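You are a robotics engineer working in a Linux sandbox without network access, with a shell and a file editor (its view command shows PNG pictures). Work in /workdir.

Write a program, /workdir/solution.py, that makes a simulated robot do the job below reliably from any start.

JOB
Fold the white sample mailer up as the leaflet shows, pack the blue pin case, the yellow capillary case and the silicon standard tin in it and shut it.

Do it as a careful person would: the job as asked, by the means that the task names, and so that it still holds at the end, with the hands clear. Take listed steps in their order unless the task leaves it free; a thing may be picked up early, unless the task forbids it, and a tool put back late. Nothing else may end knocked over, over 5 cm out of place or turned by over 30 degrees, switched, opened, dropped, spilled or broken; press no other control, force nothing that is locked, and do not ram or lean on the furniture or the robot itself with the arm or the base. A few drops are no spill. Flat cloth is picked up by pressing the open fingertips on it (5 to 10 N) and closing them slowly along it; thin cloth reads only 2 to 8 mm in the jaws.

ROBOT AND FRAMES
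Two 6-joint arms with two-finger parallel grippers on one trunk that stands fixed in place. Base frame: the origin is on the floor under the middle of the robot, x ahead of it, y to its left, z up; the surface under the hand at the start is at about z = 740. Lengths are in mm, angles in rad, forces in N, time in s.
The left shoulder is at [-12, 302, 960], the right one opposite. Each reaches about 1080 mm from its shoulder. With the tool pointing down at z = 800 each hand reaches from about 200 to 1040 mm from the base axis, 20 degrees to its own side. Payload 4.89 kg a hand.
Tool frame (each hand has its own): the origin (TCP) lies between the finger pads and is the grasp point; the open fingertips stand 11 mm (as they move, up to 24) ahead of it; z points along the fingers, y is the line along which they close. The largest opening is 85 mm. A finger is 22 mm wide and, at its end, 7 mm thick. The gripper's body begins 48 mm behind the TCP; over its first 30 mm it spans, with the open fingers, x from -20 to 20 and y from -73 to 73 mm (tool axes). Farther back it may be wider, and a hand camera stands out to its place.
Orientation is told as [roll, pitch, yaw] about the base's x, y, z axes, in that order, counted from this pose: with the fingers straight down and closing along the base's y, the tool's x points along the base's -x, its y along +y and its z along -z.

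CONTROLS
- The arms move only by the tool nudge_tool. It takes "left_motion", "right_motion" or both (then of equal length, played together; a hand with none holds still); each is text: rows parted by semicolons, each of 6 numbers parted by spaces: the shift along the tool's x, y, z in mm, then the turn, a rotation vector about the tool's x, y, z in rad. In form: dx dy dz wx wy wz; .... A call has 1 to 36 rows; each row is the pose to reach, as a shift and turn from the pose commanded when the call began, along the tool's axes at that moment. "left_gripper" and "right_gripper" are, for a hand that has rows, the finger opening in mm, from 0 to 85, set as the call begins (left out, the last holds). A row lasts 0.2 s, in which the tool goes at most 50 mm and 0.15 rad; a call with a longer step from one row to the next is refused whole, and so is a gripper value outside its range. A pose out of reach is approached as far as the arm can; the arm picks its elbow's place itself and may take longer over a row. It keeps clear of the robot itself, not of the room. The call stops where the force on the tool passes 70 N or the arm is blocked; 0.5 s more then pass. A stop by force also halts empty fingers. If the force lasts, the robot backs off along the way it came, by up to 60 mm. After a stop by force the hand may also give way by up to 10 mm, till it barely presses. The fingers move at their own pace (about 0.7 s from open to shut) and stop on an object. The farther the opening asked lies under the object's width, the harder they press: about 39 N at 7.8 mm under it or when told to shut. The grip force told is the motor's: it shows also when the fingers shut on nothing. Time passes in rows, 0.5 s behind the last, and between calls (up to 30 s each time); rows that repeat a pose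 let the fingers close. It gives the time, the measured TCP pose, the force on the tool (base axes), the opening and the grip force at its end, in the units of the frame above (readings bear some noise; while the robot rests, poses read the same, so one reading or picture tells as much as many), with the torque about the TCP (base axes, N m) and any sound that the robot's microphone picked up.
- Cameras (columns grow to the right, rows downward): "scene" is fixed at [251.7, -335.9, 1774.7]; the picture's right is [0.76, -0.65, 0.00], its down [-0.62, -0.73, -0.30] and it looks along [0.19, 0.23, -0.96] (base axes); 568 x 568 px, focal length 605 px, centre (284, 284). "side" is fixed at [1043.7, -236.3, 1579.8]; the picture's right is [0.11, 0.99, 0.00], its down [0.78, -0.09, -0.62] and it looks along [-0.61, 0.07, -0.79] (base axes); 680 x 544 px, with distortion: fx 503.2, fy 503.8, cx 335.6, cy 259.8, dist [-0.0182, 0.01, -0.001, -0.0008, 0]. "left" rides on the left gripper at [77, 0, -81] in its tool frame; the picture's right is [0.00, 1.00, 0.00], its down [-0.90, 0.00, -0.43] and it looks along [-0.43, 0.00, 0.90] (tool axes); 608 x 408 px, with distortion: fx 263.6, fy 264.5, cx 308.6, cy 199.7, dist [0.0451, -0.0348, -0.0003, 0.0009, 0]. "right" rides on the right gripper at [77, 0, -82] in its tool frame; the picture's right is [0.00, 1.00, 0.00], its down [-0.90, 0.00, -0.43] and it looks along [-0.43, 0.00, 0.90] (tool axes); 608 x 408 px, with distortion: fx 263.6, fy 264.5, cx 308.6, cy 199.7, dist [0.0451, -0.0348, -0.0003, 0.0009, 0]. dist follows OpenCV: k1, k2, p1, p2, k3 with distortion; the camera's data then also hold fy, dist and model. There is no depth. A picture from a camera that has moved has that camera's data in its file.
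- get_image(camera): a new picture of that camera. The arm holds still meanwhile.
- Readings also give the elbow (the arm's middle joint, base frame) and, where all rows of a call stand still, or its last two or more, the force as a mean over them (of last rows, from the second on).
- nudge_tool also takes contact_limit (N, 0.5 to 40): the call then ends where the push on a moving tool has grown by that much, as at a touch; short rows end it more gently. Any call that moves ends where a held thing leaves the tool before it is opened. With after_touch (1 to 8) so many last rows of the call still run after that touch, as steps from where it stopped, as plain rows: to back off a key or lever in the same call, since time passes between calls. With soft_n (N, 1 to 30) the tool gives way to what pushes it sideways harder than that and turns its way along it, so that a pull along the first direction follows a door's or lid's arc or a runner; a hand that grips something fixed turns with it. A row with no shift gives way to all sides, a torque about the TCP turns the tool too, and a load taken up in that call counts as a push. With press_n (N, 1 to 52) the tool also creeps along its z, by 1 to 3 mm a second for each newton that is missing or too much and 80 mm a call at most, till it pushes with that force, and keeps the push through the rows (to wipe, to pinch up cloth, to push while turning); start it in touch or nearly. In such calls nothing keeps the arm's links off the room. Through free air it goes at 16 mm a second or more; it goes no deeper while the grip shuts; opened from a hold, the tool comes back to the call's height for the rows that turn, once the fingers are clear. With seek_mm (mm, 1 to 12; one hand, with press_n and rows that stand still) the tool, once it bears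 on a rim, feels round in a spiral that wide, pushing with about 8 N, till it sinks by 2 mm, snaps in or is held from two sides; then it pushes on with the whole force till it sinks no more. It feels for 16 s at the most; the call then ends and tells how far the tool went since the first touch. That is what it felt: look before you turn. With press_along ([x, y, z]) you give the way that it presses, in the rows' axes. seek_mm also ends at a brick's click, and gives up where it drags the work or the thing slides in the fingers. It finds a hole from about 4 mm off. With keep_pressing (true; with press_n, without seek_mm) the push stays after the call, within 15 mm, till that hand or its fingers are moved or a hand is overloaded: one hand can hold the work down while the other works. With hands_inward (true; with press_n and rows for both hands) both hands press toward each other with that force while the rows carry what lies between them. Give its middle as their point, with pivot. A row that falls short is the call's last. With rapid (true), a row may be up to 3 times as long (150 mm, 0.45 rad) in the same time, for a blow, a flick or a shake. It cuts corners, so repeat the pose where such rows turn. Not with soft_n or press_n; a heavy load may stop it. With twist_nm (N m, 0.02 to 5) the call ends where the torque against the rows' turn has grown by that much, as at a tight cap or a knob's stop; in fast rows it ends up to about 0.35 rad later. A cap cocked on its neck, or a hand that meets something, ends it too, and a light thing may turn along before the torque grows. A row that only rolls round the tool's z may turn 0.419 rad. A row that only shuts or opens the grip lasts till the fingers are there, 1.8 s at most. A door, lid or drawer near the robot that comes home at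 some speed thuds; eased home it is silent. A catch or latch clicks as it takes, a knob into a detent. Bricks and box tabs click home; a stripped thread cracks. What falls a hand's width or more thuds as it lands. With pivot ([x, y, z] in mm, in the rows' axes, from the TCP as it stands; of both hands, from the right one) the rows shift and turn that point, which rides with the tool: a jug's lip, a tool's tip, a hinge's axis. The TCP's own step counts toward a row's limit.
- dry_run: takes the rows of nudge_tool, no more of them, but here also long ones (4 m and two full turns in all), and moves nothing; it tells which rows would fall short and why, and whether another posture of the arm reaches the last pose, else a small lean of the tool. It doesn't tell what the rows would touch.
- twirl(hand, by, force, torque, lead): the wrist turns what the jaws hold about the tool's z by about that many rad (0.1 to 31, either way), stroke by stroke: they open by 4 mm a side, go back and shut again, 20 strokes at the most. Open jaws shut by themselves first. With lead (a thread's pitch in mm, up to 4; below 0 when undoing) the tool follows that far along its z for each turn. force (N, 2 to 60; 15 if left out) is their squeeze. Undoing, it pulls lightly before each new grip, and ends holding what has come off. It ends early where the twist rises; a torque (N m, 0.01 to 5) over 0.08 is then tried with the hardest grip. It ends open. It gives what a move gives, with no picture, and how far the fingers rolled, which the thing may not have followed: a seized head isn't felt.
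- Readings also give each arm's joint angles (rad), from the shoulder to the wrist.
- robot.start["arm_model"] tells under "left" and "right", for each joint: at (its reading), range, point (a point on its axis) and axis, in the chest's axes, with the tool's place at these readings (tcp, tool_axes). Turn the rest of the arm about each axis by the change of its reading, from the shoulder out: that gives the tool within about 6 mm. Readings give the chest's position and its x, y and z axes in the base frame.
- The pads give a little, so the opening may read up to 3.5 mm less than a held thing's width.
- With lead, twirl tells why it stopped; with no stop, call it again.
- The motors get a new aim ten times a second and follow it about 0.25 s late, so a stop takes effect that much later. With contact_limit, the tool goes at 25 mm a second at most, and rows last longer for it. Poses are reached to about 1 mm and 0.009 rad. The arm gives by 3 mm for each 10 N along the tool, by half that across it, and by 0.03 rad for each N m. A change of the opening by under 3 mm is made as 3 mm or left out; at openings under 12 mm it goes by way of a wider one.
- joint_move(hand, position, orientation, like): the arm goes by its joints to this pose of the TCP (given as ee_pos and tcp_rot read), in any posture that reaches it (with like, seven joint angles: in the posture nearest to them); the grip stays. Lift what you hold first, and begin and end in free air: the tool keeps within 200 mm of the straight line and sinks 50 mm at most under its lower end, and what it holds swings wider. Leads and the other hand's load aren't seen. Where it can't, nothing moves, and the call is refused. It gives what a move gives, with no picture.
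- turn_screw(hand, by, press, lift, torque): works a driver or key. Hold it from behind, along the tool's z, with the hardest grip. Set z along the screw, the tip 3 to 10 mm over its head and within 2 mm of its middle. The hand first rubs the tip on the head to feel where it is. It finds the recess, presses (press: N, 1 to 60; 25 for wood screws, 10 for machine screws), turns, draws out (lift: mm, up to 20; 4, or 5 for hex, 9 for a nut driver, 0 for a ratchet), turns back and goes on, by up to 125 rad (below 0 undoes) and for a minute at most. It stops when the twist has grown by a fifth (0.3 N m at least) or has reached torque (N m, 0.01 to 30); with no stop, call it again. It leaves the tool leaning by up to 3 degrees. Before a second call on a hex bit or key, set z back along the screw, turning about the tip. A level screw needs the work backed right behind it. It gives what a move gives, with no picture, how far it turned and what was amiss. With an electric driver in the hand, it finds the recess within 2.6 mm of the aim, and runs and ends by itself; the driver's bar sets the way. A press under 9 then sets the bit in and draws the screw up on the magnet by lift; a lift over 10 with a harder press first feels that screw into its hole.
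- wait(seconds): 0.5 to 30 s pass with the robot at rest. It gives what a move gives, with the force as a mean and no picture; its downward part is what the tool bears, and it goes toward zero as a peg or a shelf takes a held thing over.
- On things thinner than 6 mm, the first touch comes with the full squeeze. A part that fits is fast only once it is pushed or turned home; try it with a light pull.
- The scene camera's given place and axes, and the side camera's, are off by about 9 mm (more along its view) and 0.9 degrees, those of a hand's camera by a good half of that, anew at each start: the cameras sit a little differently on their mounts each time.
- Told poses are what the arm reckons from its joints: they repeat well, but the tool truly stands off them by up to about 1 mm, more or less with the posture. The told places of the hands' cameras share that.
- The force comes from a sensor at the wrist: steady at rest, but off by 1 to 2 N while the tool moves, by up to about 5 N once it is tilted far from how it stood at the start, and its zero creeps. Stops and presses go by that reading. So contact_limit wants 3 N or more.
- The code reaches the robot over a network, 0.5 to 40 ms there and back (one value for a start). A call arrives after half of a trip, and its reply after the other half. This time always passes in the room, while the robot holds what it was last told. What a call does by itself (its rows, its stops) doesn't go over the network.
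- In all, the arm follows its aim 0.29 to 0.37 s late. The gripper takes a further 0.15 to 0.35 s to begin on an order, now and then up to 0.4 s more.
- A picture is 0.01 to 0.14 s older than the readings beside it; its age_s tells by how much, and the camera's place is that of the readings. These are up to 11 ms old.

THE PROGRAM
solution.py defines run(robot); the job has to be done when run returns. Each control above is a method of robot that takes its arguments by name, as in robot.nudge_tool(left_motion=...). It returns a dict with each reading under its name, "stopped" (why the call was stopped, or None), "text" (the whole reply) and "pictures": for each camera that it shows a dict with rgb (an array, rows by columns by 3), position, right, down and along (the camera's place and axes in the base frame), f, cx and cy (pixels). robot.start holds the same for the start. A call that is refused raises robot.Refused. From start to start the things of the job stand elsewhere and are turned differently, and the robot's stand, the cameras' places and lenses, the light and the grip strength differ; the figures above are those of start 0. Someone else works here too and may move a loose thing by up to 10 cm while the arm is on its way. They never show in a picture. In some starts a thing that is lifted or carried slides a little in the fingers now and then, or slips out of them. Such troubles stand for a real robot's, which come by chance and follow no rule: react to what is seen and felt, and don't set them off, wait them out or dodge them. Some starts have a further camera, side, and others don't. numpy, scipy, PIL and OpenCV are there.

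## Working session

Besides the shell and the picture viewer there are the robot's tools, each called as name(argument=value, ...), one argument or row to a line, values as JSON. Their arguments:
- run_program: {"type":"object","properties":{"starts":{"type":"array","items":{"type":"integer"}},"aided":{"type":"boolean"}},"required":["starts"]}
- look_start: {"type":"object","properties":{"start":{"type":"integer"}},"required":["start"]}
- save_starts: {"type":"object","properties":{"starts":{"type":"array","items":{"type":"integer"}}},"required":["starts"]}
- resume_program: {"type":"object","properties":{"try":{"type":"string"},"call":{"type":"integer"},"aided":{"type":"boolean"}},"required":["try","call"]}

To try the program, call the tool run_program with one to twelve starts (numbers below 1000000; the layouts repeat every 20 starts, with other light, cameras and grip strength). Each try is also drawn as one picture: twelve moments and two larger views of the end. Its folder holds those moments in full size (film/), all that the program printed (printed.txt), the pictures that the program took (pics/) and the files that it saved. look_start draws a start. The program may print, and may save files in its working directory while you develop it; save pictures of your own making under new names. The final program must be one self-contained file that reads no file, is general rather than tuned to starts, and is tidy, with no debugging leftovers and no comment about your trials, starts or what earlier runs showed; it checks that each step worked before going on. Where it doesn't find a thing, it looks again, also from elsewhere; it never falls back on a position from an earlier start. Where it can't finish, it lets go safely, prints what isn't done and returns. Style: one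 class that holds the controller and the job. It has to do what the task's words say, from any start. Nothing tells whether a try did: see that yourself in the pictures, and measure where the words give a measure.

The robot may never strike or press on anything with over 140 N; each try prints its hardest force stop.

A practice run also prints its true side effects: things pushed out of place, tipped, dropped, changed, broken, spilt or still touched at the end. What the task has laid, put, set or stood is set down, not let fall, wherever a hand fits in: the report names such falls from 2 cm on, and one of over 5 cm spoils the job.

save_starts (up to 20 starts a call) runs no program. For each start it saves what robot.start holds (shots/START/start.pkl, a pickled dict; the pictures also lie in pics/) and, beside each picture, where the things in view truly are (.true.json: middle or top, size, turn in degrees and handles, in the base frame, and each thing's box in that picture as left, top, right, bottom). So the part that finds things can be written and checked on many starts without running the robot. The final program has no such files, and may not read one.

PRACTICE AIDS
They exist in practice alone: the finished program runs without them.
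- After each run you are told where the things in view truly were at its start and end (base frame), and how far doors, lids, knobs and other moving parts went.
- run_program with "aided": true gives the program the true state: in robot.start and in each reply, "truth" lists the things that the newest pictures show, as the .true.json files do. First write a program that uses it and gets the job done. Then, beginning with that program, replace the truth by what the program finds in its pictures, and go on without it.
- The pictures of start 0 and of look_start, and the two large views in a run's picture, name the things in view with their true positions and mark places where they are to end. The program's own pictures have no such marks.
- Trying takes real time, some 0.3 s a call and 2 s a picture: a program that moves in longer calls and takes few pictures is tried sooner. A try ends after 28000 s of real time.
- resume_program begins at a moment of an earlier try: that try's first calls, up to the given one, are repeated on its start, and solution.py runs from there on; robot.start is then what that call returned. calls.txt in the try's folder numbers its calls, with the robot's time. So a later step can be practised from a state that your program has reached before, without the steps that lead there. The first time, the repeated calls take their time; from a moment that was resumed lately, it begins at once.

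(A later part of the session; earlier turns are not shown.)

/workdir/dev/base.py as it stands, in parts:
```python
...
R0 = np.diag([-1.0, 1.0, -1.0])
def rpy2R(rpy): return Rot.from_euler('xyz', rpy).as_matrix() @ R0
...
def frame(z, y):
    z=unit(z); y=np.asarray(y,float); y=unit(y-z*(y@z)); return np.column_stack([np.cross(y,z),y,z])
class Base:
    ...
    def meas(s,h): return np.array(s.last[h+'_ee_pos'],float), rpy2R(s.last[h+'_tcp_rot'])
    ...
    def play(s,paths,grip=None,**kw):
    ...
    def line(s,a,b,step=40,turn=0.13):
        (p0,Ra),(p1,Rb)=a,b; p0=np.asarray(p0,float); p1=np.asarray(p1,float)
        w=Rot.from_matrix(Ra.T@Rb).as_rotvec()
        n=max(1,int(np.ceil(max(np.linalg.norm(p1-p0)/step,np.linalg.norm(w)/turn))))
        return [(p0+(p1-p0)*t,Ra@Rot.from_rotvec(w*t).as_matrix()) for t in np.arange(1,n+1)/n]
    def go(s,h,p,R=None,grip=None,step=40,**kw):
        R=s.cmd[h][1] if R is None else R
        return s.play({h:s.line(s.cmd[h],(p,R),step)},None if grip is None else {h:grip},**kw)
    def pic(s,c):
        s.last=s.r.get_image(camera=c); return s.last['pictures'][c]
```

View /workdir/runs/002_start9/film.png

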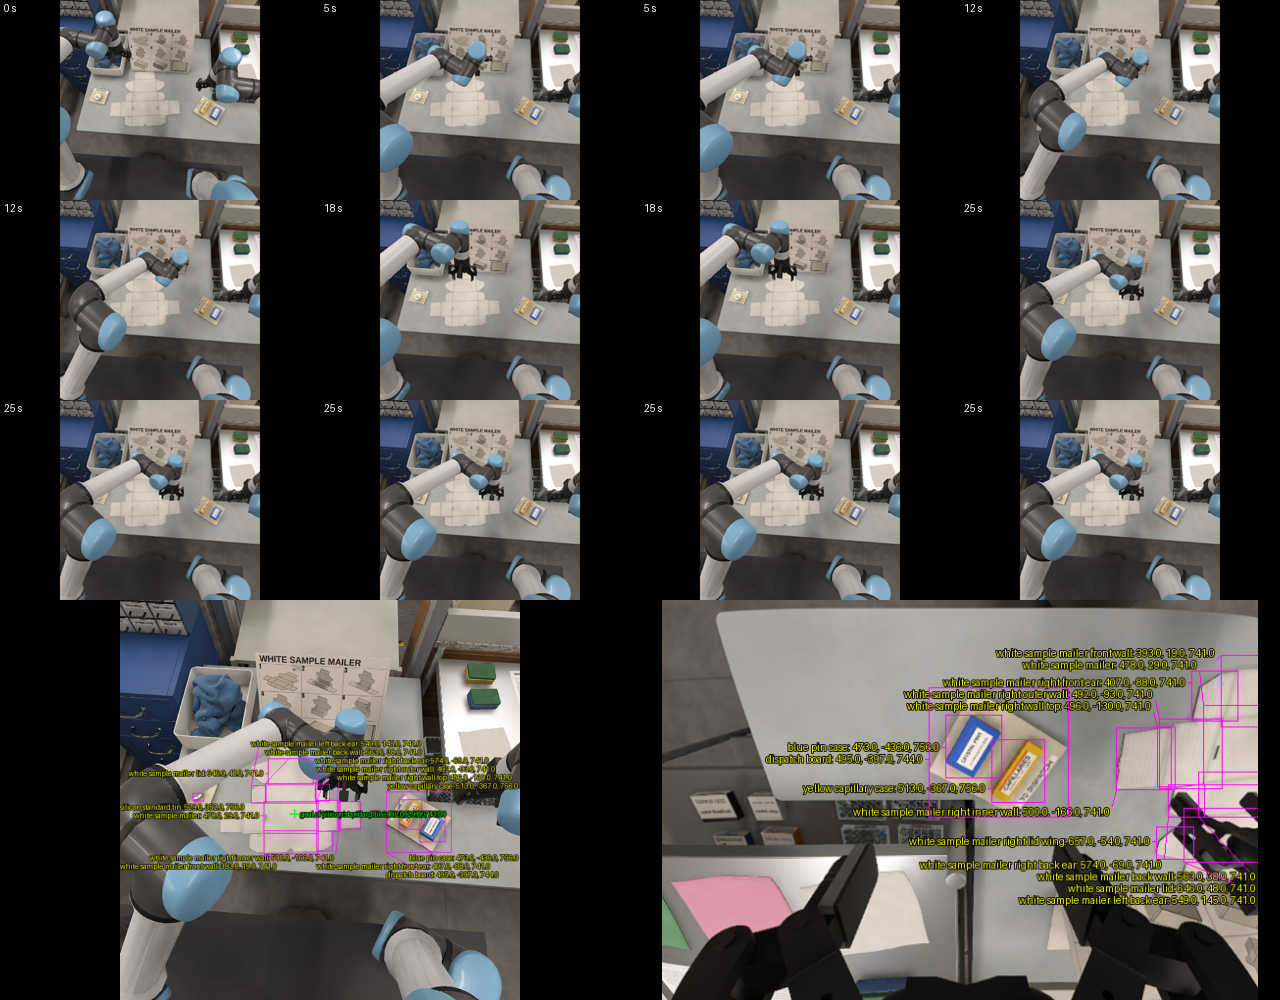

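```bash
cd /workdir; python3 -c "
import cv2,numpy as np
L=lambda n:cv2.rotate(cv2.imread(f'runs/002_start9/pics/{n:03d}_left.png'),cv2.ROTATE_180)
cv2.imwrite('pics/a.png',cv2.resize(L(5),None,fx=3,fy=3,interpolation=cv2.INTER_CUBIC))
a=np.vstack([np.hstack([L(7),L(9),L(11)]),np.hstack([L(18),L(16),L(14)])])
cv2.imwrite('pics/b.png',a)
a=np.vstack([np.hstack([L(22),L(24),L(26)]),np.hstack([L(28),L(31),L(31)*0])])
cv2.imwrite('pics/c.png',a)
"
```

```text
(no output)
```

View /workdir/pics/a.png

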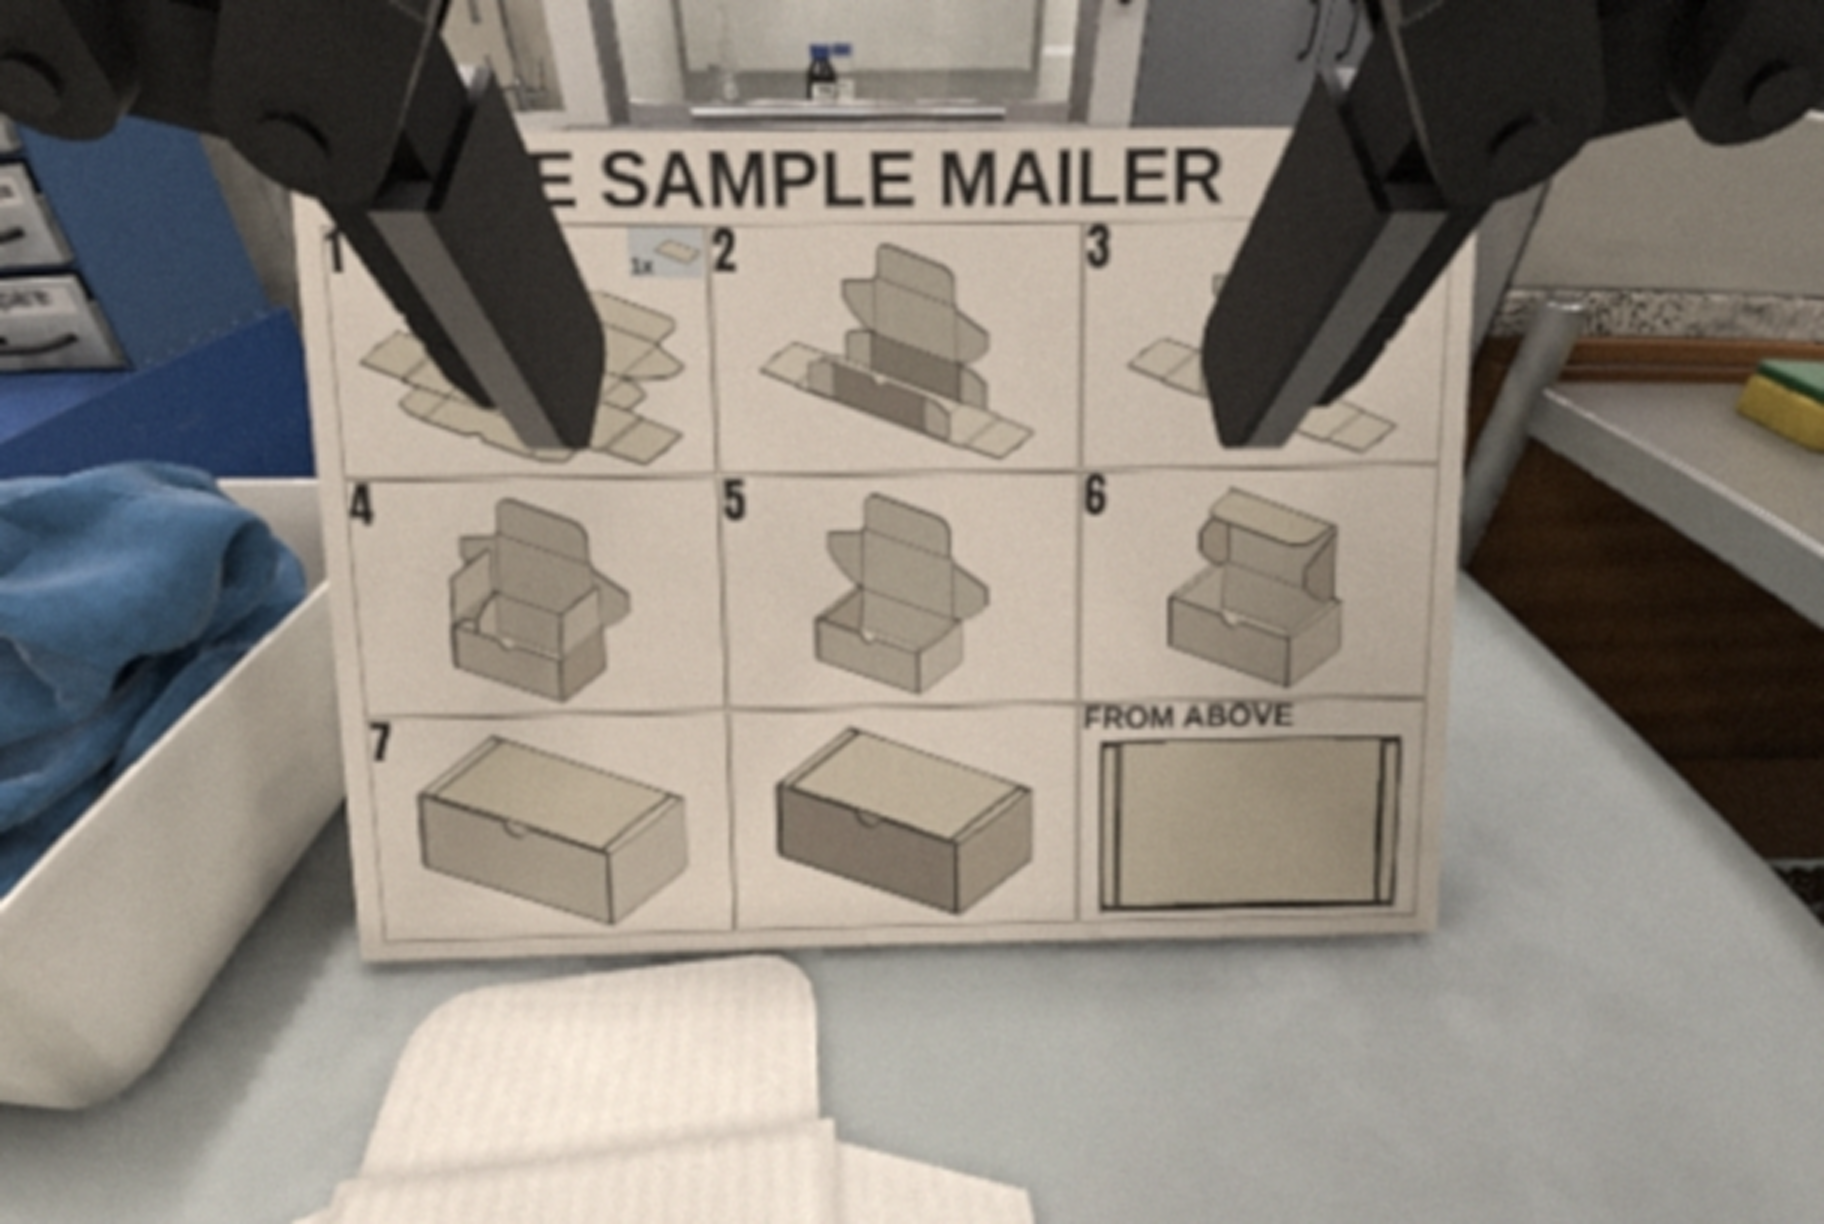

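View /workdir/pics/b.png

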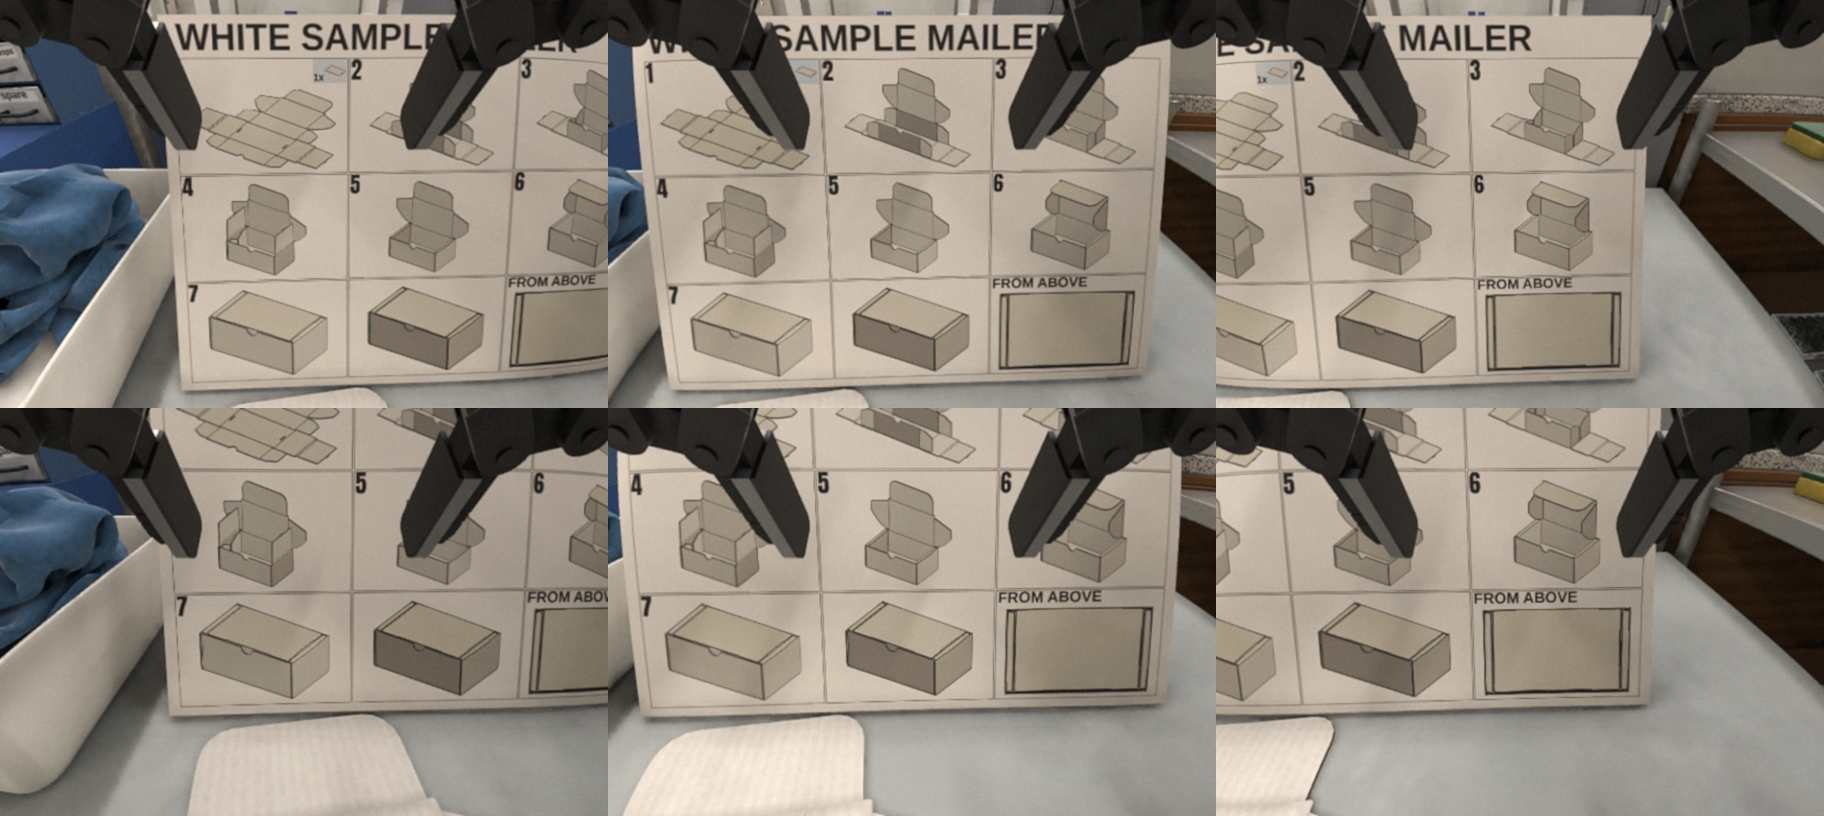

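View /workdir/pics/c.png

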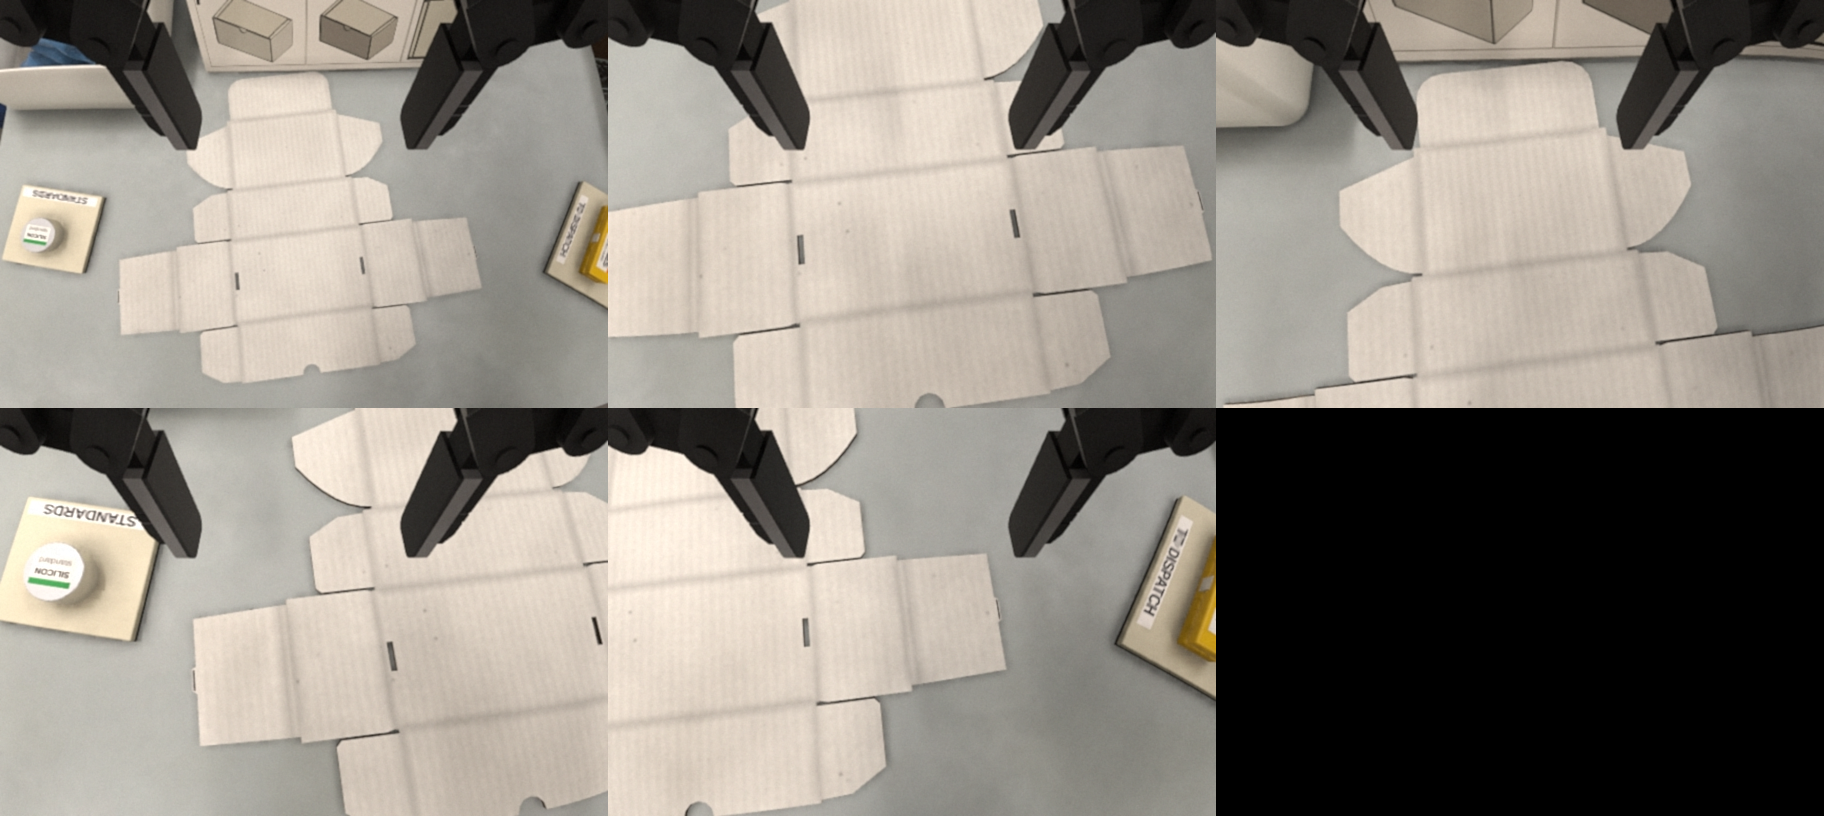

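```bash
cd /workdir; cat > dev/tools.py <<'EOF'
import numpy as np, cv2, json, glob, os
def loadpic(path):
    d=json.load(open(path.replace('.png','.json'))); d={k:(np.array(v) if isinstance(v,list) else v) for k,v in d.items()}
    d['rgb']=cv2.imread(path)[:,:,::-1].copy(); return d
def project(pic,P):
    P=np.asarray(P,float); d=P-pic['position']
    z=d@pic['along']; x=(d@pic['right'])/z; y=(d@pic['down'])/z
    if 'dist' in pic:
        k1,k2,p1,p2,k3=pic['dist']; r2=np.minimum(x*x+y*y,2.5); k=1+k1*r2+k2*r2**2+k3*r2**3
        x,y=x*k+2*p1*x*y+p2*(r2+2*x*x), y*k+p1*(r2+2*y*y)+2*p2*x*y
    return np.stack([pic['f']*x+pic['cx'],pic.get('fy',pic['f'])*y+pic['cy']],-1)
def ortho(pic,c,ang,xr,yr,z,res):
    X=np.arange(xr[1],xr[0],-res); Y=np.arange(yr[1],yr[0],-res); XX,YY=np.meshgrid(X,Y,indexing='ij')
    ca,sa=np.cos(ang),np.sin(ang)
    P=np.stack([c[0]+ca*XX-sa*YY,c[1]+sa*XX+ca*YY,XX*0+z],-1); uv=project(pic,P).astype(np.float32)
    return cv2.remap(pic['rgb'],uv[...,0],uv[...,1],cv2.INTER_CUBIC)
EOF
python3 - <<'EOF'
import sys; sys.path.insert(0,'dev')
from tools import *
import collections
acc=collections.defaultdict(list)
for s in range(20):
    T={}
    for f in glob.glob(f'shots/{s}/pics/*.true.json'):
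        for t in json.load(open(f))['things']: T[t['name']]=t
    m=T['white sample mailer']; c=np.array(m['centre'][:2]); a=np.radians(m['yaw']+90)
    # refine the angle from the far parts
    R=np.array([[np.cos(a),np.sin(a)],[-np.sin(a),np.cos(a)]])
    for n,t in T.items():
        if n.startswith('white') and 'moves' in t:
            acc[n[20:]].append(np.r_[R@(t['pivot'][:2]-c),R@(t['centre'][:2]-c),R@(t.get('handles',[t['centre']])[0][:2]-c),t['pivot'][2]])
for n,v in acc.items(): print(n,len(v),np.round(np.mean(v,0),1))
p=loadpic('runs/002_start9/pics/022_left.png')
im=ortho(p,(478,29),np.radians(6.7),(-140,300),(-250,250),743,0.33)[:,:,::-1].copy()
for x in range(-120,300,20):
    r=int((300-x)/.33); cv2.line(im,(0,r),(2000,r),(0,0,255) if x%100==0 else (255,150,0),1); cv2.putText(im,str(x),(2,r),0,.5,(0,0,0))
for y in range(-240,250,20):
    r=int((250-y)/.33); cv2.line(im,(r,0),(r,2000),(0,0,255) if y%100==0 else (255,150,0),1); cv2.putText(im,str(y),(r,1320),0,.5,(0,0,0))
cv2.imwrite('pics/a.png',im)
EOF
```

```text
left wall top 14 [-1.000e-01  1.562e+02 -0.000e+00  1.598e+02 -0.000e+00  1.598e+02
  7.411e+02]
left outer wall 15 [-0.000e+00  8.820e+01  1.000e-01  1.224e+02  1.000e-01  1.224e+02
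  7.411e+02]
left inner wall 11 [-1.000e-01  1.629e+02 -1.000e-01  1.962e+02  0.000e+00  2.222e+02
  7.411e+02]
left back ear 17 [ 86.2  84.8  83.9 107.6  80.2 124.3 741.1]
left front ear 4 [-86.4  84.4 -84.5 107.4 -80.5 124.3 741. ]
left lid wing 18 [167.8  76.9 168.8 101.9 178.2 128.  741.1]
back wall 14 [ 5.140e+01 -0.000e+00  8.570e+01 -2.000e-01  8.570e+01 -2.000e-01
  7.411e+02]
front wall 1 [-5.22e+01  4.00e-01 -8.54e+01  9.00e-01 -8.54e+01  9.00e-01  7.41e+02]
lid 14 [ 1.195e+02 -1.000e-01  1.695e+02 -0.000e+00  1.695e+02 -0.000e+00
  7.411e+02]
tuck flap 11 [ 2.191e+02  0.000e+00  2.497e+02 -1.000e-01  2.723e+02 -1.000e-01
  7.410e+02]
right inner wall 10 [ 1.000e-01 -1.629e+02 -2.000e-01 -1.960e+02 -2.000e-01 -2.219e+02
  7.411e+02]
right lid wing 8 [ 167.4  -77.4  168.7 -102.2  177.9 -128.2  741. ]
right back ear 5 [  86.1  -85.    83.9 -107.8   79.8 -124.6  741.2]
right wall top 5 [-0.000e+00 -1.560e+02  1.000e-01 -1.598e+02  1.000e-01 -1.598e+02
  7.410e+02]
right outer wall 2 [-7.000e-01 -8.780e+01 -8.000e-01 -1.221e+02 -8.000e-01 -1.221e+02
  7.410e+02]
right front ear 2 [ -86.5  -84.1  -84.1 -106.8  -80.8 -123.9  741. ]
```

View /workdir/pics/a.png

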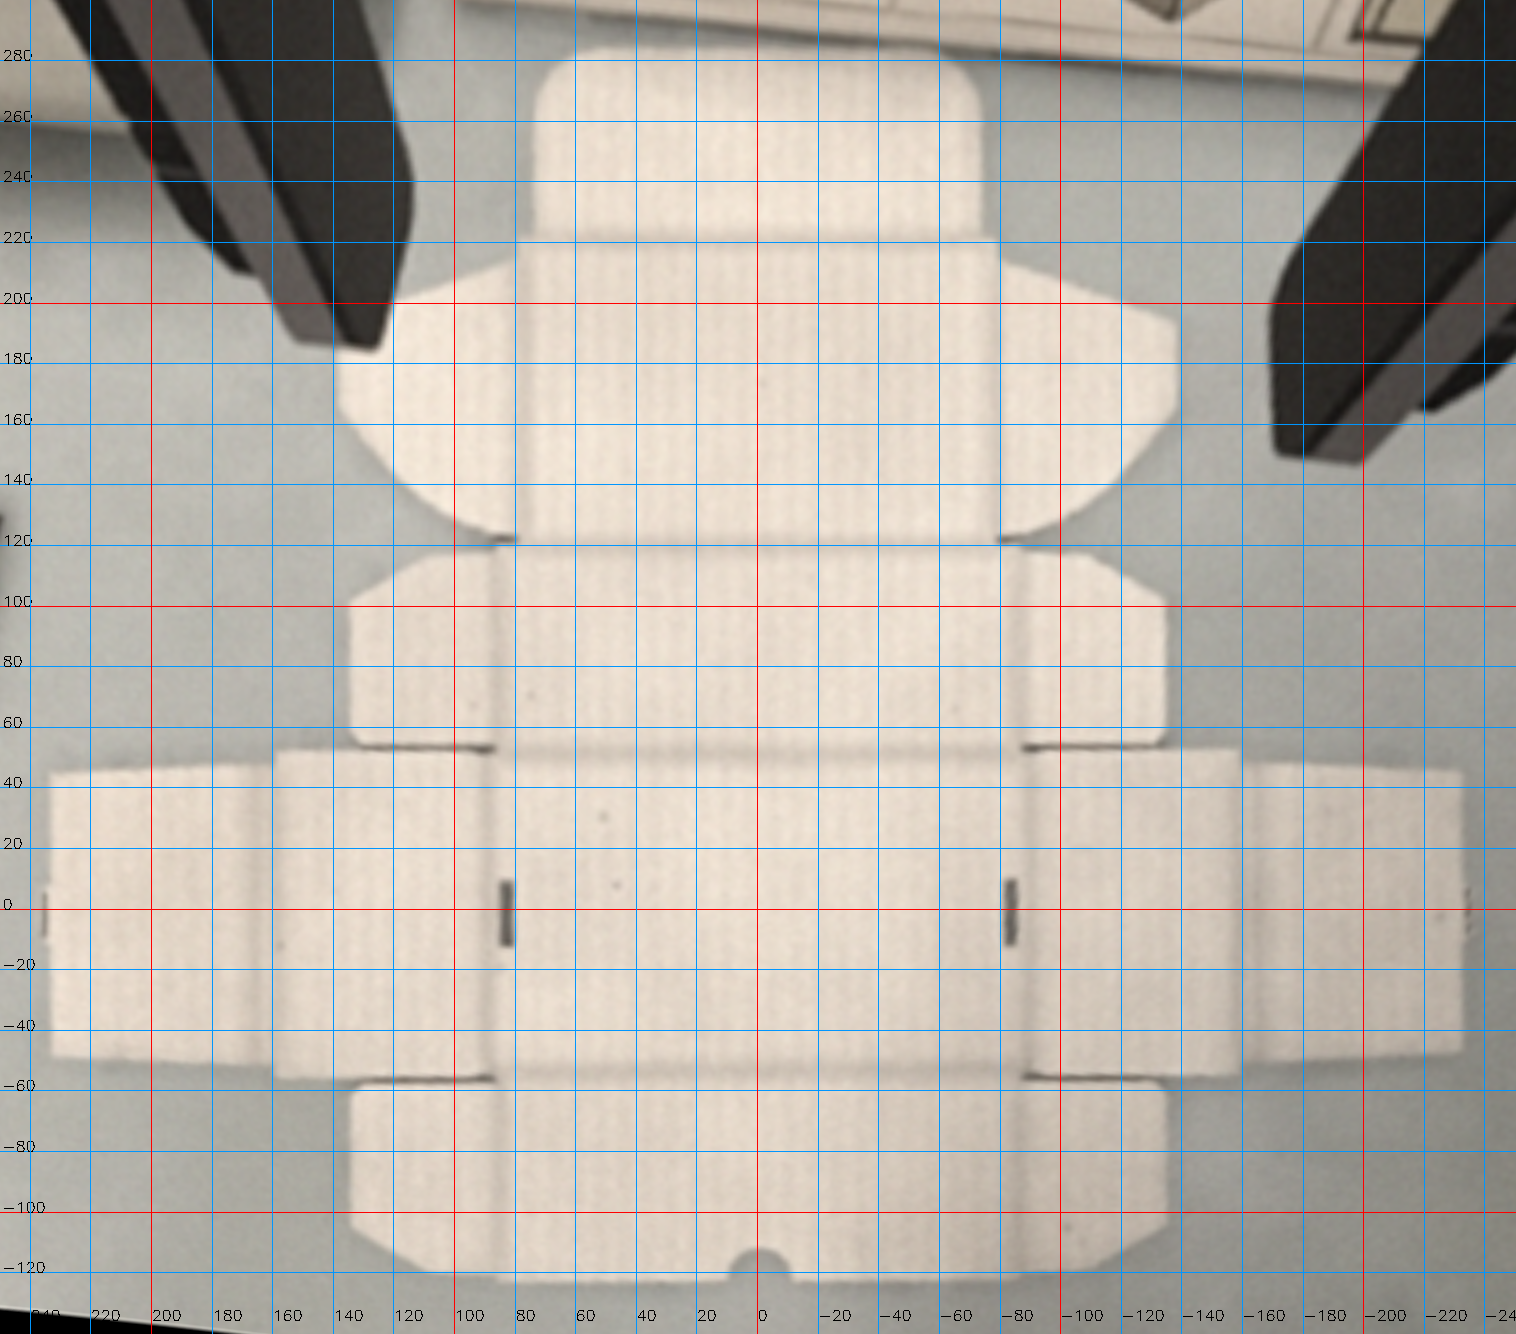

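```bash
cd /workdir; cat >> dev/base.py <<'EOF'
    def truth(s,cams=('scene',)):
        T={}
        for c in cams:
            s.pic(c)
            for t in s.last.get('truth',[]): T[t['name'].replace('white sample mailer','M')]=t
        s.T=T; return T
    def show(s,tag='',cams=('scene',)):
        T=s.truth(cams); m=T.get('M',{})
        print(tag,'t=%.0f'%s.last['clock'] if 'clock' in s.last else '',m.get('centre'),m.get('yaw'),m.get('tilt'),{k[2:]:v['now'] for k,v in sorted(T.items()) if 'now' in v and abs(v['now'])>0.6}, 'n',sum('now' in v for v in T.values()))
    def st(s,h): return h[0]+' p %s F %s T %s w %.1f'%(s.last[h+'_ee_pos'],s.last[h+'_ft_force'],s.last[h+'_ft_torque'],s.last[h+'_grip_width'])
EOF
cat > dev/t2.py <<'EOF'
def run(robot):
    b=Base(robot)
    b.play({'left':b.line(b.cmd['left'],([380,250,900],R0)),'right':b.line(b.cmd['right'],([400,-330,950],R0))})
    for w in (0,15,30,45,60,72,85):
        b.go('left',[380,250,772],grip=w); b.go('left',[380,250,772-(24-(11 if w>80 else 15 if w>70 else 18 if w>50 else 24))])
        r=b.go('left',[380,250,745],step=1.5,contact_limit=4); print(w,b.st('left'))
    print(r['text'])
    r=b.go('left',[380,250,900]); print(b.st('left'))
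    b.go('left',[450,60,900])
    # side view of the left gripper with the right camera
    Rr=frame([0,np.sin(1.13),-np.cos(1.13)],[1,0,0])
    if Rr[2,0]>0: Rr=frame([0,np.sin(1.13),-np.cos(1.13)],[-1,0,0])
    print(Rr)
    r=b.go('right',[450,-110,930],Rr); print(r['text'])
    for yaw in (0,np.pi/2):
        for w in (85,40,0):
            b.go('left',[450,60,860],rpy2R([0,0,yaw]),grip=w); b.play({'left':[b.cmd['left']]*4}); b.pic('right')
EOF
cat dev/base.py dev/t2.py > solution.py
```

```text
(no output)
```

run_program(
  starts=[12],
  aided=true,
)

```text
start 12: the program ran to its end; ended at 56 s after 43 calls; force stops 0; side effects: none; picture: runs/003_start12/film.png
truly, at the start (base frame, mm): white sample mailer middle [466.0, 17.0, 741.0], turned -90.0 degrees; blue pin case middle [616.0, -293.0, 756.0], turned -92.0 degrees; white sample mailer inside top [470.0, 17.0, 743.0], turned -90.0 degrees; yellow capillary case middle [536.0, -290.0, 756.0], turned -92.0 degrees; silicon standard tin middle [590.0, 328.0, 756.0], turned 141.0 degrees; dispatch board middle [571.0, -291.0, 744.0], turned -92.0 degrees; lint-free cloth middle [716.0, -548.0, 851.0], its own corners [[811.0, -612.0, 851.0], [781.0, -458.0, 852.0], [626.0, -486.0, 853.0], [657.0, -640.0, 851.0]], 100% lying open; white sample mailer left lid wing middle [634.0, 120.0, 741.0], turned to 0.0 degrees (shut 90.0, open 0.0); white sample mailer left back ear middle [549.0, 125.0, 741.0], turned to 0.0 degrees (shut 90.0, open 0.0); standards board middle [597.0, 336.0, 744.0], turned 141.0 degrees; white sample mailer right inner wall middle [468.0, -179.0, 741.0], turned to -0.0 degrees (shut 90.0, open 0.0); white sample mailer left inner wall middle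 [464.0, 213.0, 741.0], turned to -0.0 degrees (shut 90.0, open 0.0); white sample mailer left wall top middle [465.0, 177.0, 741.0], turned to -0.0 degrees (shut 90.0, open 0.0); white sample mailer left outer wall middle [465.0, 139.0, 741.0], turned to -0.0 degrees (shut 90.0, open 0.0); white sample mailer right wall top middle [468.0, -143.0, 741.0], turned to -0.0 degrees (shut 90.0, open 0.0); white sample mailer lid middle [636.0, 18.0, 741.0], turned to -0.0 degrees (shut 90.0, open 0.0)
truly, at the end (base frame, mm): white sample mailer middle [466.0, 17.0, 741.0], turned -90.0 degrees; blue pin case middle [616.0, -293.0, 756.0], turned -92.0 degrees; white sample mailer inside top [470.0, 17.0, 743.0], turned -90.0 degrees; yellow capillary case middle [536.0, -290.0, 756.0], turned -92.0 degrees; silicon standard tin middle [590.0, 328.0, 756.0], turned 141.0 degrees; white sample mailer left outer wall middle [465.0, 139.0, 741.0], turned to -0.0 degrees (shut 90.0, open 0.0); white sample mailer front wall middle [381.0, 16.0, 741.0], turned to 0.0 degrees (shut 90.0, open 0.0); white sample mailer left front ear middle [381.0, 124.0, 741.0], turned to -0.0 degrees (shut 90.0, open 0.0); white sample mailer back wall middle [552.0, 18.0, 741.0], turned to -0.0 degrees (shut 90.0, open 0.0); white sample mailer left wall top middle [465.0, 177.0, 741.0], turned to -0.0 degrees (shut 90.0, open 0.0); white sample mailer left back ear middle [549.0, 125.0, 741.0], turned to 0.0 degrees (shut 90.0, open 0.0); white sample mailer right outer wall middle [467.0, -106.0, 741.0], turned to -0.0 degrees (shut 90.0, open 0.0); white sample mailer right wall top middle [468.0, -143.0, 741.0], turned to -0.0 degrees (shut 90.0, open 0.0); white sample mailer left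 inner wall middle [464.0, 213.0, 741.0], turned to -0.0 degrees (shut 90.0, open 0.0); white sample mailer right front ear middle [383.0, -91.0, 741.0], turned to -0.0 degrees (shut 90.0, open 0.0); white sample mailer right inner wall middle [468.0, -179.0, 741.0], turned to -0.0 degrees (shut 90.0, open 0.0)
truly, parts that move: white sample mailer left lid wing turns from 90 (shut) to 0 (open) degrees: 0 at the start, 0 to 0 on the way, 0 at the end; white sample mailer left back ear turns from 90 (shut) to 0 (open) degrees: 0 at the start, 0 to 0 on the way, 0 at the end; white sample mailer right inner wall turns from 90 (shut) to 0 (open) degrees: -0 at the start, -0 to -0 on the way, -0 at the end; white sample mailer left inner wall turns from 90 (shut) to 0 (open) degrees: -0 at the start, -0 to -0 on the way, -0 at the end; white sample mailer left wall top turns from 90 (shut) to 0 (open) degrees: -0 at the start, -0 to -0 on the way, -0 at the end; white sample mailer left outer wall turns from 90 (shut) to 0 (open) degrees: -0 at the start, -0 to -0 on the way, -0 at the end; white sample mailer right wall top turns from 90 (shut) to 0 (open) degrees: -0 at the start, -0 to -0 on the way, -0 at the end; white sample mailer lid turns from 90 (shut) to 0 (open) degrees: -0 at the start, -0 to -0 on the way, -0 at the end
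d pose now lies on the row's line, as far along as the tool got
60 l p [379.8, 249.6, 759.0] F [0.0, 0.1, 0.0] T [-0.01, -0.01, 0.01] w 60.0
STOP stopped in row 8 (left hand): the force on the tool changed by as much as was asked; the commanded pose now lies on the row's line, as far along as the tool got
72 l p [380.2, 249.6, 756.0] F [-0.7, 0.4, 0.5] T [-0.09, -0.15, 0.01] w 72.0
STOP stopped in row 9 (left hand): the force on the tool changed by as much as was asked; the commanded pose now lies on the row's line, as far along as the tool got
85 l p [379.6, 250.2, 751.2] F [0.3, 0.1, 0.3] T [-0.03, -0.01, 0.0] w 85.1
clock: 31.7
left_ee_pos: [379.6, 250.2, 751.2]
left_tcp_rot: [-0.001, 0.0, 0.0]
left_ft_force: [0.3, 0.1, 0.3]
left_ft_torque: [-0.03, -0.01, 0.0]
left_grip_width: 85.1
left_grasp_force: 0.1
left_joint angles: [0.108, 0.286, 0.0, 2.555, 2.843, 1.569, 0.108]
left_elbow: [178.8, 400.1, 1368.0]
right_ee_pos: [400.1, -330.0, 949.9]
right_tcp_rot: [0.0, -0.002, 0.0]
right_ft_force: [0.5, 0.4, 0.0]
right_ft_torque: [-0.06, 0.08, -0.02]
right_grip_width: 85.1
right_grasp_force: 0.0
right_joint angles: [-0.133, -0.302, 0.0, 2.334, 2.033, 1.571, -0.133]
right_elbow: [-64.0, -395.9, 1366.1]
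left joints allow a turn about the tool's z of: [3.142, -2.793]
chest position: [0.1, -0.0, 960.2]
chest axes: [[1.0, 0.0, 0.0], [0.0, 1.0, 0.0], [0.0, 0.0, 1.0]]
stopped in row 9 (left hand): the force on the tool changed by as much as was asked; the commanded pose now lies on the row's line, as far along as the tool got
l p [379.9, 249.8, 900.0] F [-0.6, 0.8, -1.2] T [-0.13, -0.1, 0.0] w 84.9
[[-0.         -1.          0.        ]
 [-0.42665981  0.          0.90441219]
 [-0.90441219  0.         -0.42665981]]
clock: 38.5
left_ee_pos: [450.0, 60.4, 899.4]
left_tcp_rot: [-0.004, -0.002, 0.0]
left_ft_force: [0.0, 0.3, 0.0]
left_ft_torque: [-0.05, -0.01, 0.01]
left_grip_width: 84.9
left_grasp_force: 0.1
left_joint angles: [0.489, 0.23, 0.0, 1.976, 2.208, 1.569, 0.489]
left_elbow: [142.1, 368.4, 1374.2]
right_ee_pos: [450.5, -109.4, 929.9]
right_tcp_rot: [-0.007, -1.131, 1.578]
right_ft_force: [2.2, -0.8, -1.0]
right_ft_torque: [0.2, 0.15, 0.24]
right_grip_width: 85.1
right_grasp_force: 0.1
right_joint angles: [-0.11, 0.143, 0.0, 2.403, 2.318, 0.452, -1.827]
right_elbow: [121.0, -420.0, 1381.1]
right joints allow a turn about the tool's z of: [4.887, -1.222]
chest position: [0.3, 0.1, 960.2]
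chest axes: [[1.0, 0.0, -0.0002], [0.0, 1.0, -0.0001], [0.0002, 0.0001, 1.0]]
```

```bash
cd /workdir; grep " l p" runs/003_start12/printed.txt; ls runs/003_start12/pics | grep png; python3 -c "
import cv2,numpy as np,glob
fs=sorted(glob.glob('runs/003_start12/pics/*right.png'))[1:]
L=[cv2.rotate(cv2.imread(f),cv2.ROTATE_180) for f in fs]
L=[(255*(l/255.)**0.6).astype(np.uint8) for l in L]
cv2.imwrite('pics/b.png',np.vstack([np.hstack(L[:3]),np.hstack(L[3:])]))
"
```

```text
0 l p [380.3, 250.1, 764.3] F [0.1, 0.5, 1.0] T [-0.1, 0.01, 0.01] w 0.0
15 l p [379.9, 250.3, 764.5] F [0.7, 0.2, 0.6] T [-0.05, 0.08, 0.02] w 14.7
30 l p [379.9, 250.1, 763.9] F [-0.2, 0.2, -0.5] T [-0.03, -0.05, 0.02] w 29.9
45 l p [380.2, 249.8, 762.2] F [0.1, -0.3, 1.0] T [0.06, 0.01, 0.02] w 44.9
60 l p [379.8, 249.6, 759.0] F [0.0, 0.1, 0.0] T [-0.01, -0.01, 0.01] w 60.0
72 l p [380.2, 249.6, 756.0] F [-0.7, 0.4, 0.5] T [-0.09, -0.15, 0.01] w 72.0
85 l p [379.6, 250.2, 751.2] F [0.3, 0.1, 0.3] T [-0.03, -0.01, 0.0] w 85.1
000_left.png
000_right.png
000_scene.png
000_side.png
034_right.png
037_right.png
041_right.png
045_right.png
048_right.png
052_right.png
```

View /workdir/pics/b.png

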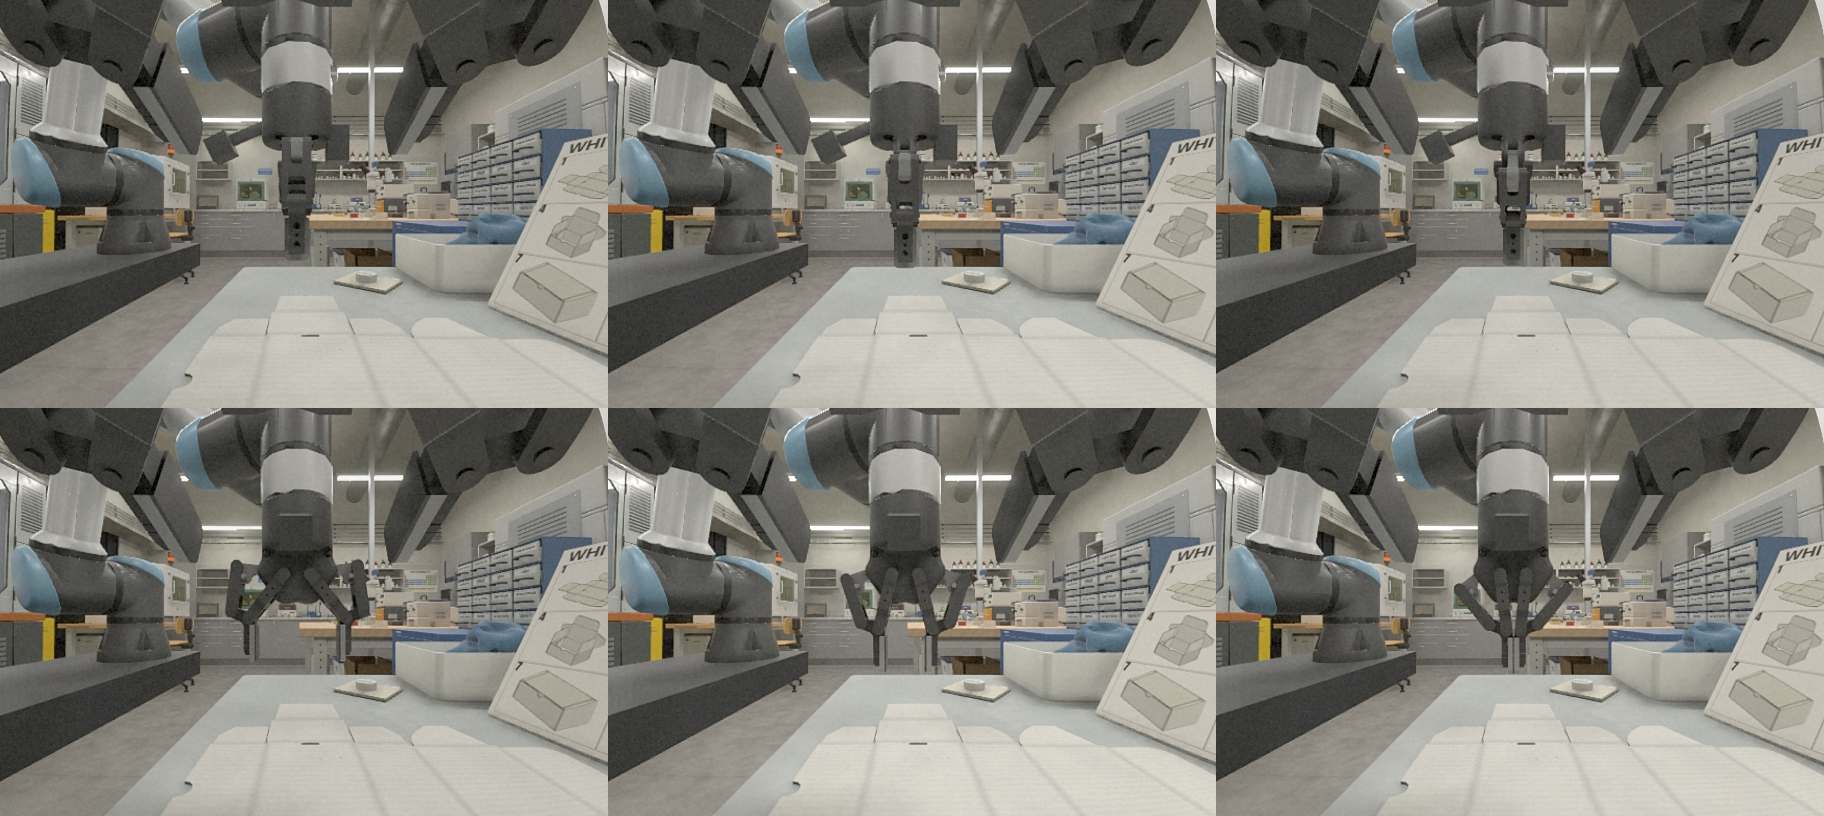

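```bash
cd /workdir; python3 - <<'EOF'
import sys; sys.path.insert(0,'dev')
from tools import *
out=[]
for n in (45,48,52,41):
    p=loadpic(f'runs/003_start12/pics/{n:03d}_right.png')
    res=.4; xr=(-90,90) if n!=41 else (-120,60)
    X=np.arange(*xr,res); Z=np.arange(260,-40,-res); ZZ,XX=np.meshgrid(Z,X,indexing='ij')
    uv=project(p,np.stack([450+XX,XX*0+(52 if n!=41 else 60),860+ZZ],-1)).astype(np.float32)
    im=cv2.remap(p['rgb'],uv[...,0],uv[...,1],cv2.INTER_CUBIC)[:,:,::-1]; im=(255*(im/255.)**0.5).astype(np.uint8).copy()
    for z in range(-40,260,20):
        r=int((260-z)/res); cv2.line(im,(0,r),(2000,r),(0,0,255) if z%100==0 else (255,150,0),1); cv2.putText(im,str(z),(2,r),0,.4,(0,0,0))
    for x in range(-120,90,20):
        r=int((x-xr[0])/res); cv2.line(im,(r,0),(r,2000),(0,0,255) if x%100==0 else (255,150,0),1); cv2.putText(im,str(x),(r,745),0,.4,(0,0,0))
    out.append(im)
cv2.imwrite('pics/a.png',np.hstack(out))
EOF
cat >> dev/base.py <<'EOF'
def tipoff(w): return float(np.interp(w,[0,15,30,45,60,72,85],[24.3,24.5,23.9,22.2,19.0,16.0,11.2]))
class Box:
    def __init__(s,c,ang):
        s.c=np.array([c[0],c[1],740.0]); s.ang=ang; s.R=Rot.from_euler('z',ang).as_matrix()
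    def P(s,*p): return s.c+s.R@np.array(p if len(p)==3 else p[0],float)
    def pose(s,p,R,off=(0,0,24.3)):
        Rw=s.R@R; return s.P(p)-Rw@np.asarray(off,float), Rw
def Rx(d): return Rot.from_euler('x',d,degrees=True).as_matrix()
def Ry(d): return Rot.from_euler('y',d,degrees=True).as_matrix()
def Rz(d): return Rot.from_euler('z',d,degrees=True).as_matrix()
def truebox(T):
    m=T['M']; a=np.radians(m['yaw']+90)
    return Box(m['centre'],a)
EOF
cat > dev/t3.py <<'EOF'
def run(robot):
    b=Base(robot); B=truebox(b.truth())
    RL=Rx(-30)@Rz(-90)@R0      # left leans to the left, camera outward
    RR=Rx(20)@Rz(90)@R0
    print(RL,RR)
    b.play({'left':b.line(b.cmd['left'],B.pose([20,65,100],RL)),'right':b.line(b.cmd['right'],B.pose([-140,-45,100],RR))},{'left':0,'right':0})
    print(b.st('left'),b.st('right'))
    b.play({'left':b.line(b.cmd['left'],B.pose([20,65,12],RL)),'right':b.line(b.cmd['right'],B.pose([-140,-45,12],RR))})
    print(b.last['text'])
    b.go('left',*B.pose([20,65,-5],RL),step=1.5,contact_limit=4); print(b.st('left'))
    p,R=b.meas('left'); b.go('left',p-[0,0,5]); print(b.st('left'))
    b.go('right',*B.pose([-140,-45,-5],RR),step=1.5,contact_limit=4); print(b.st('right'))
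    p,R=b.meas('right'); z=p[2]+0.5
    b.go('right',[p[0],p[1],z]); 
    b.go('right',[p[0]+25,p[1],z],step=1.5,contact_limit=4); print(b.st('right'),b.st('left'))
    p,R=b.meas('right'); p0=p+[1.0,0,0]
    b.go('right',p0); print(b.st('right'),b.st('left'))
    for a0,a1 in [(0,10),(10,30),(30,50),(50,70),(70,90)]:
        path=[(p0+[68*(1-np.cos(a)),0,68*np.sin(a)],R) for a in np.radians(np.linspace(a0,a1,6)[1:])]
        b.play({'right':path+[path[-1]]*2}); print(a1,b.st('right'),b.st('left')); b.show(cams=('scene','side'))
EOF
cat dev/base.py dev/t3.py > solution.py
```

```text
(no output)
```

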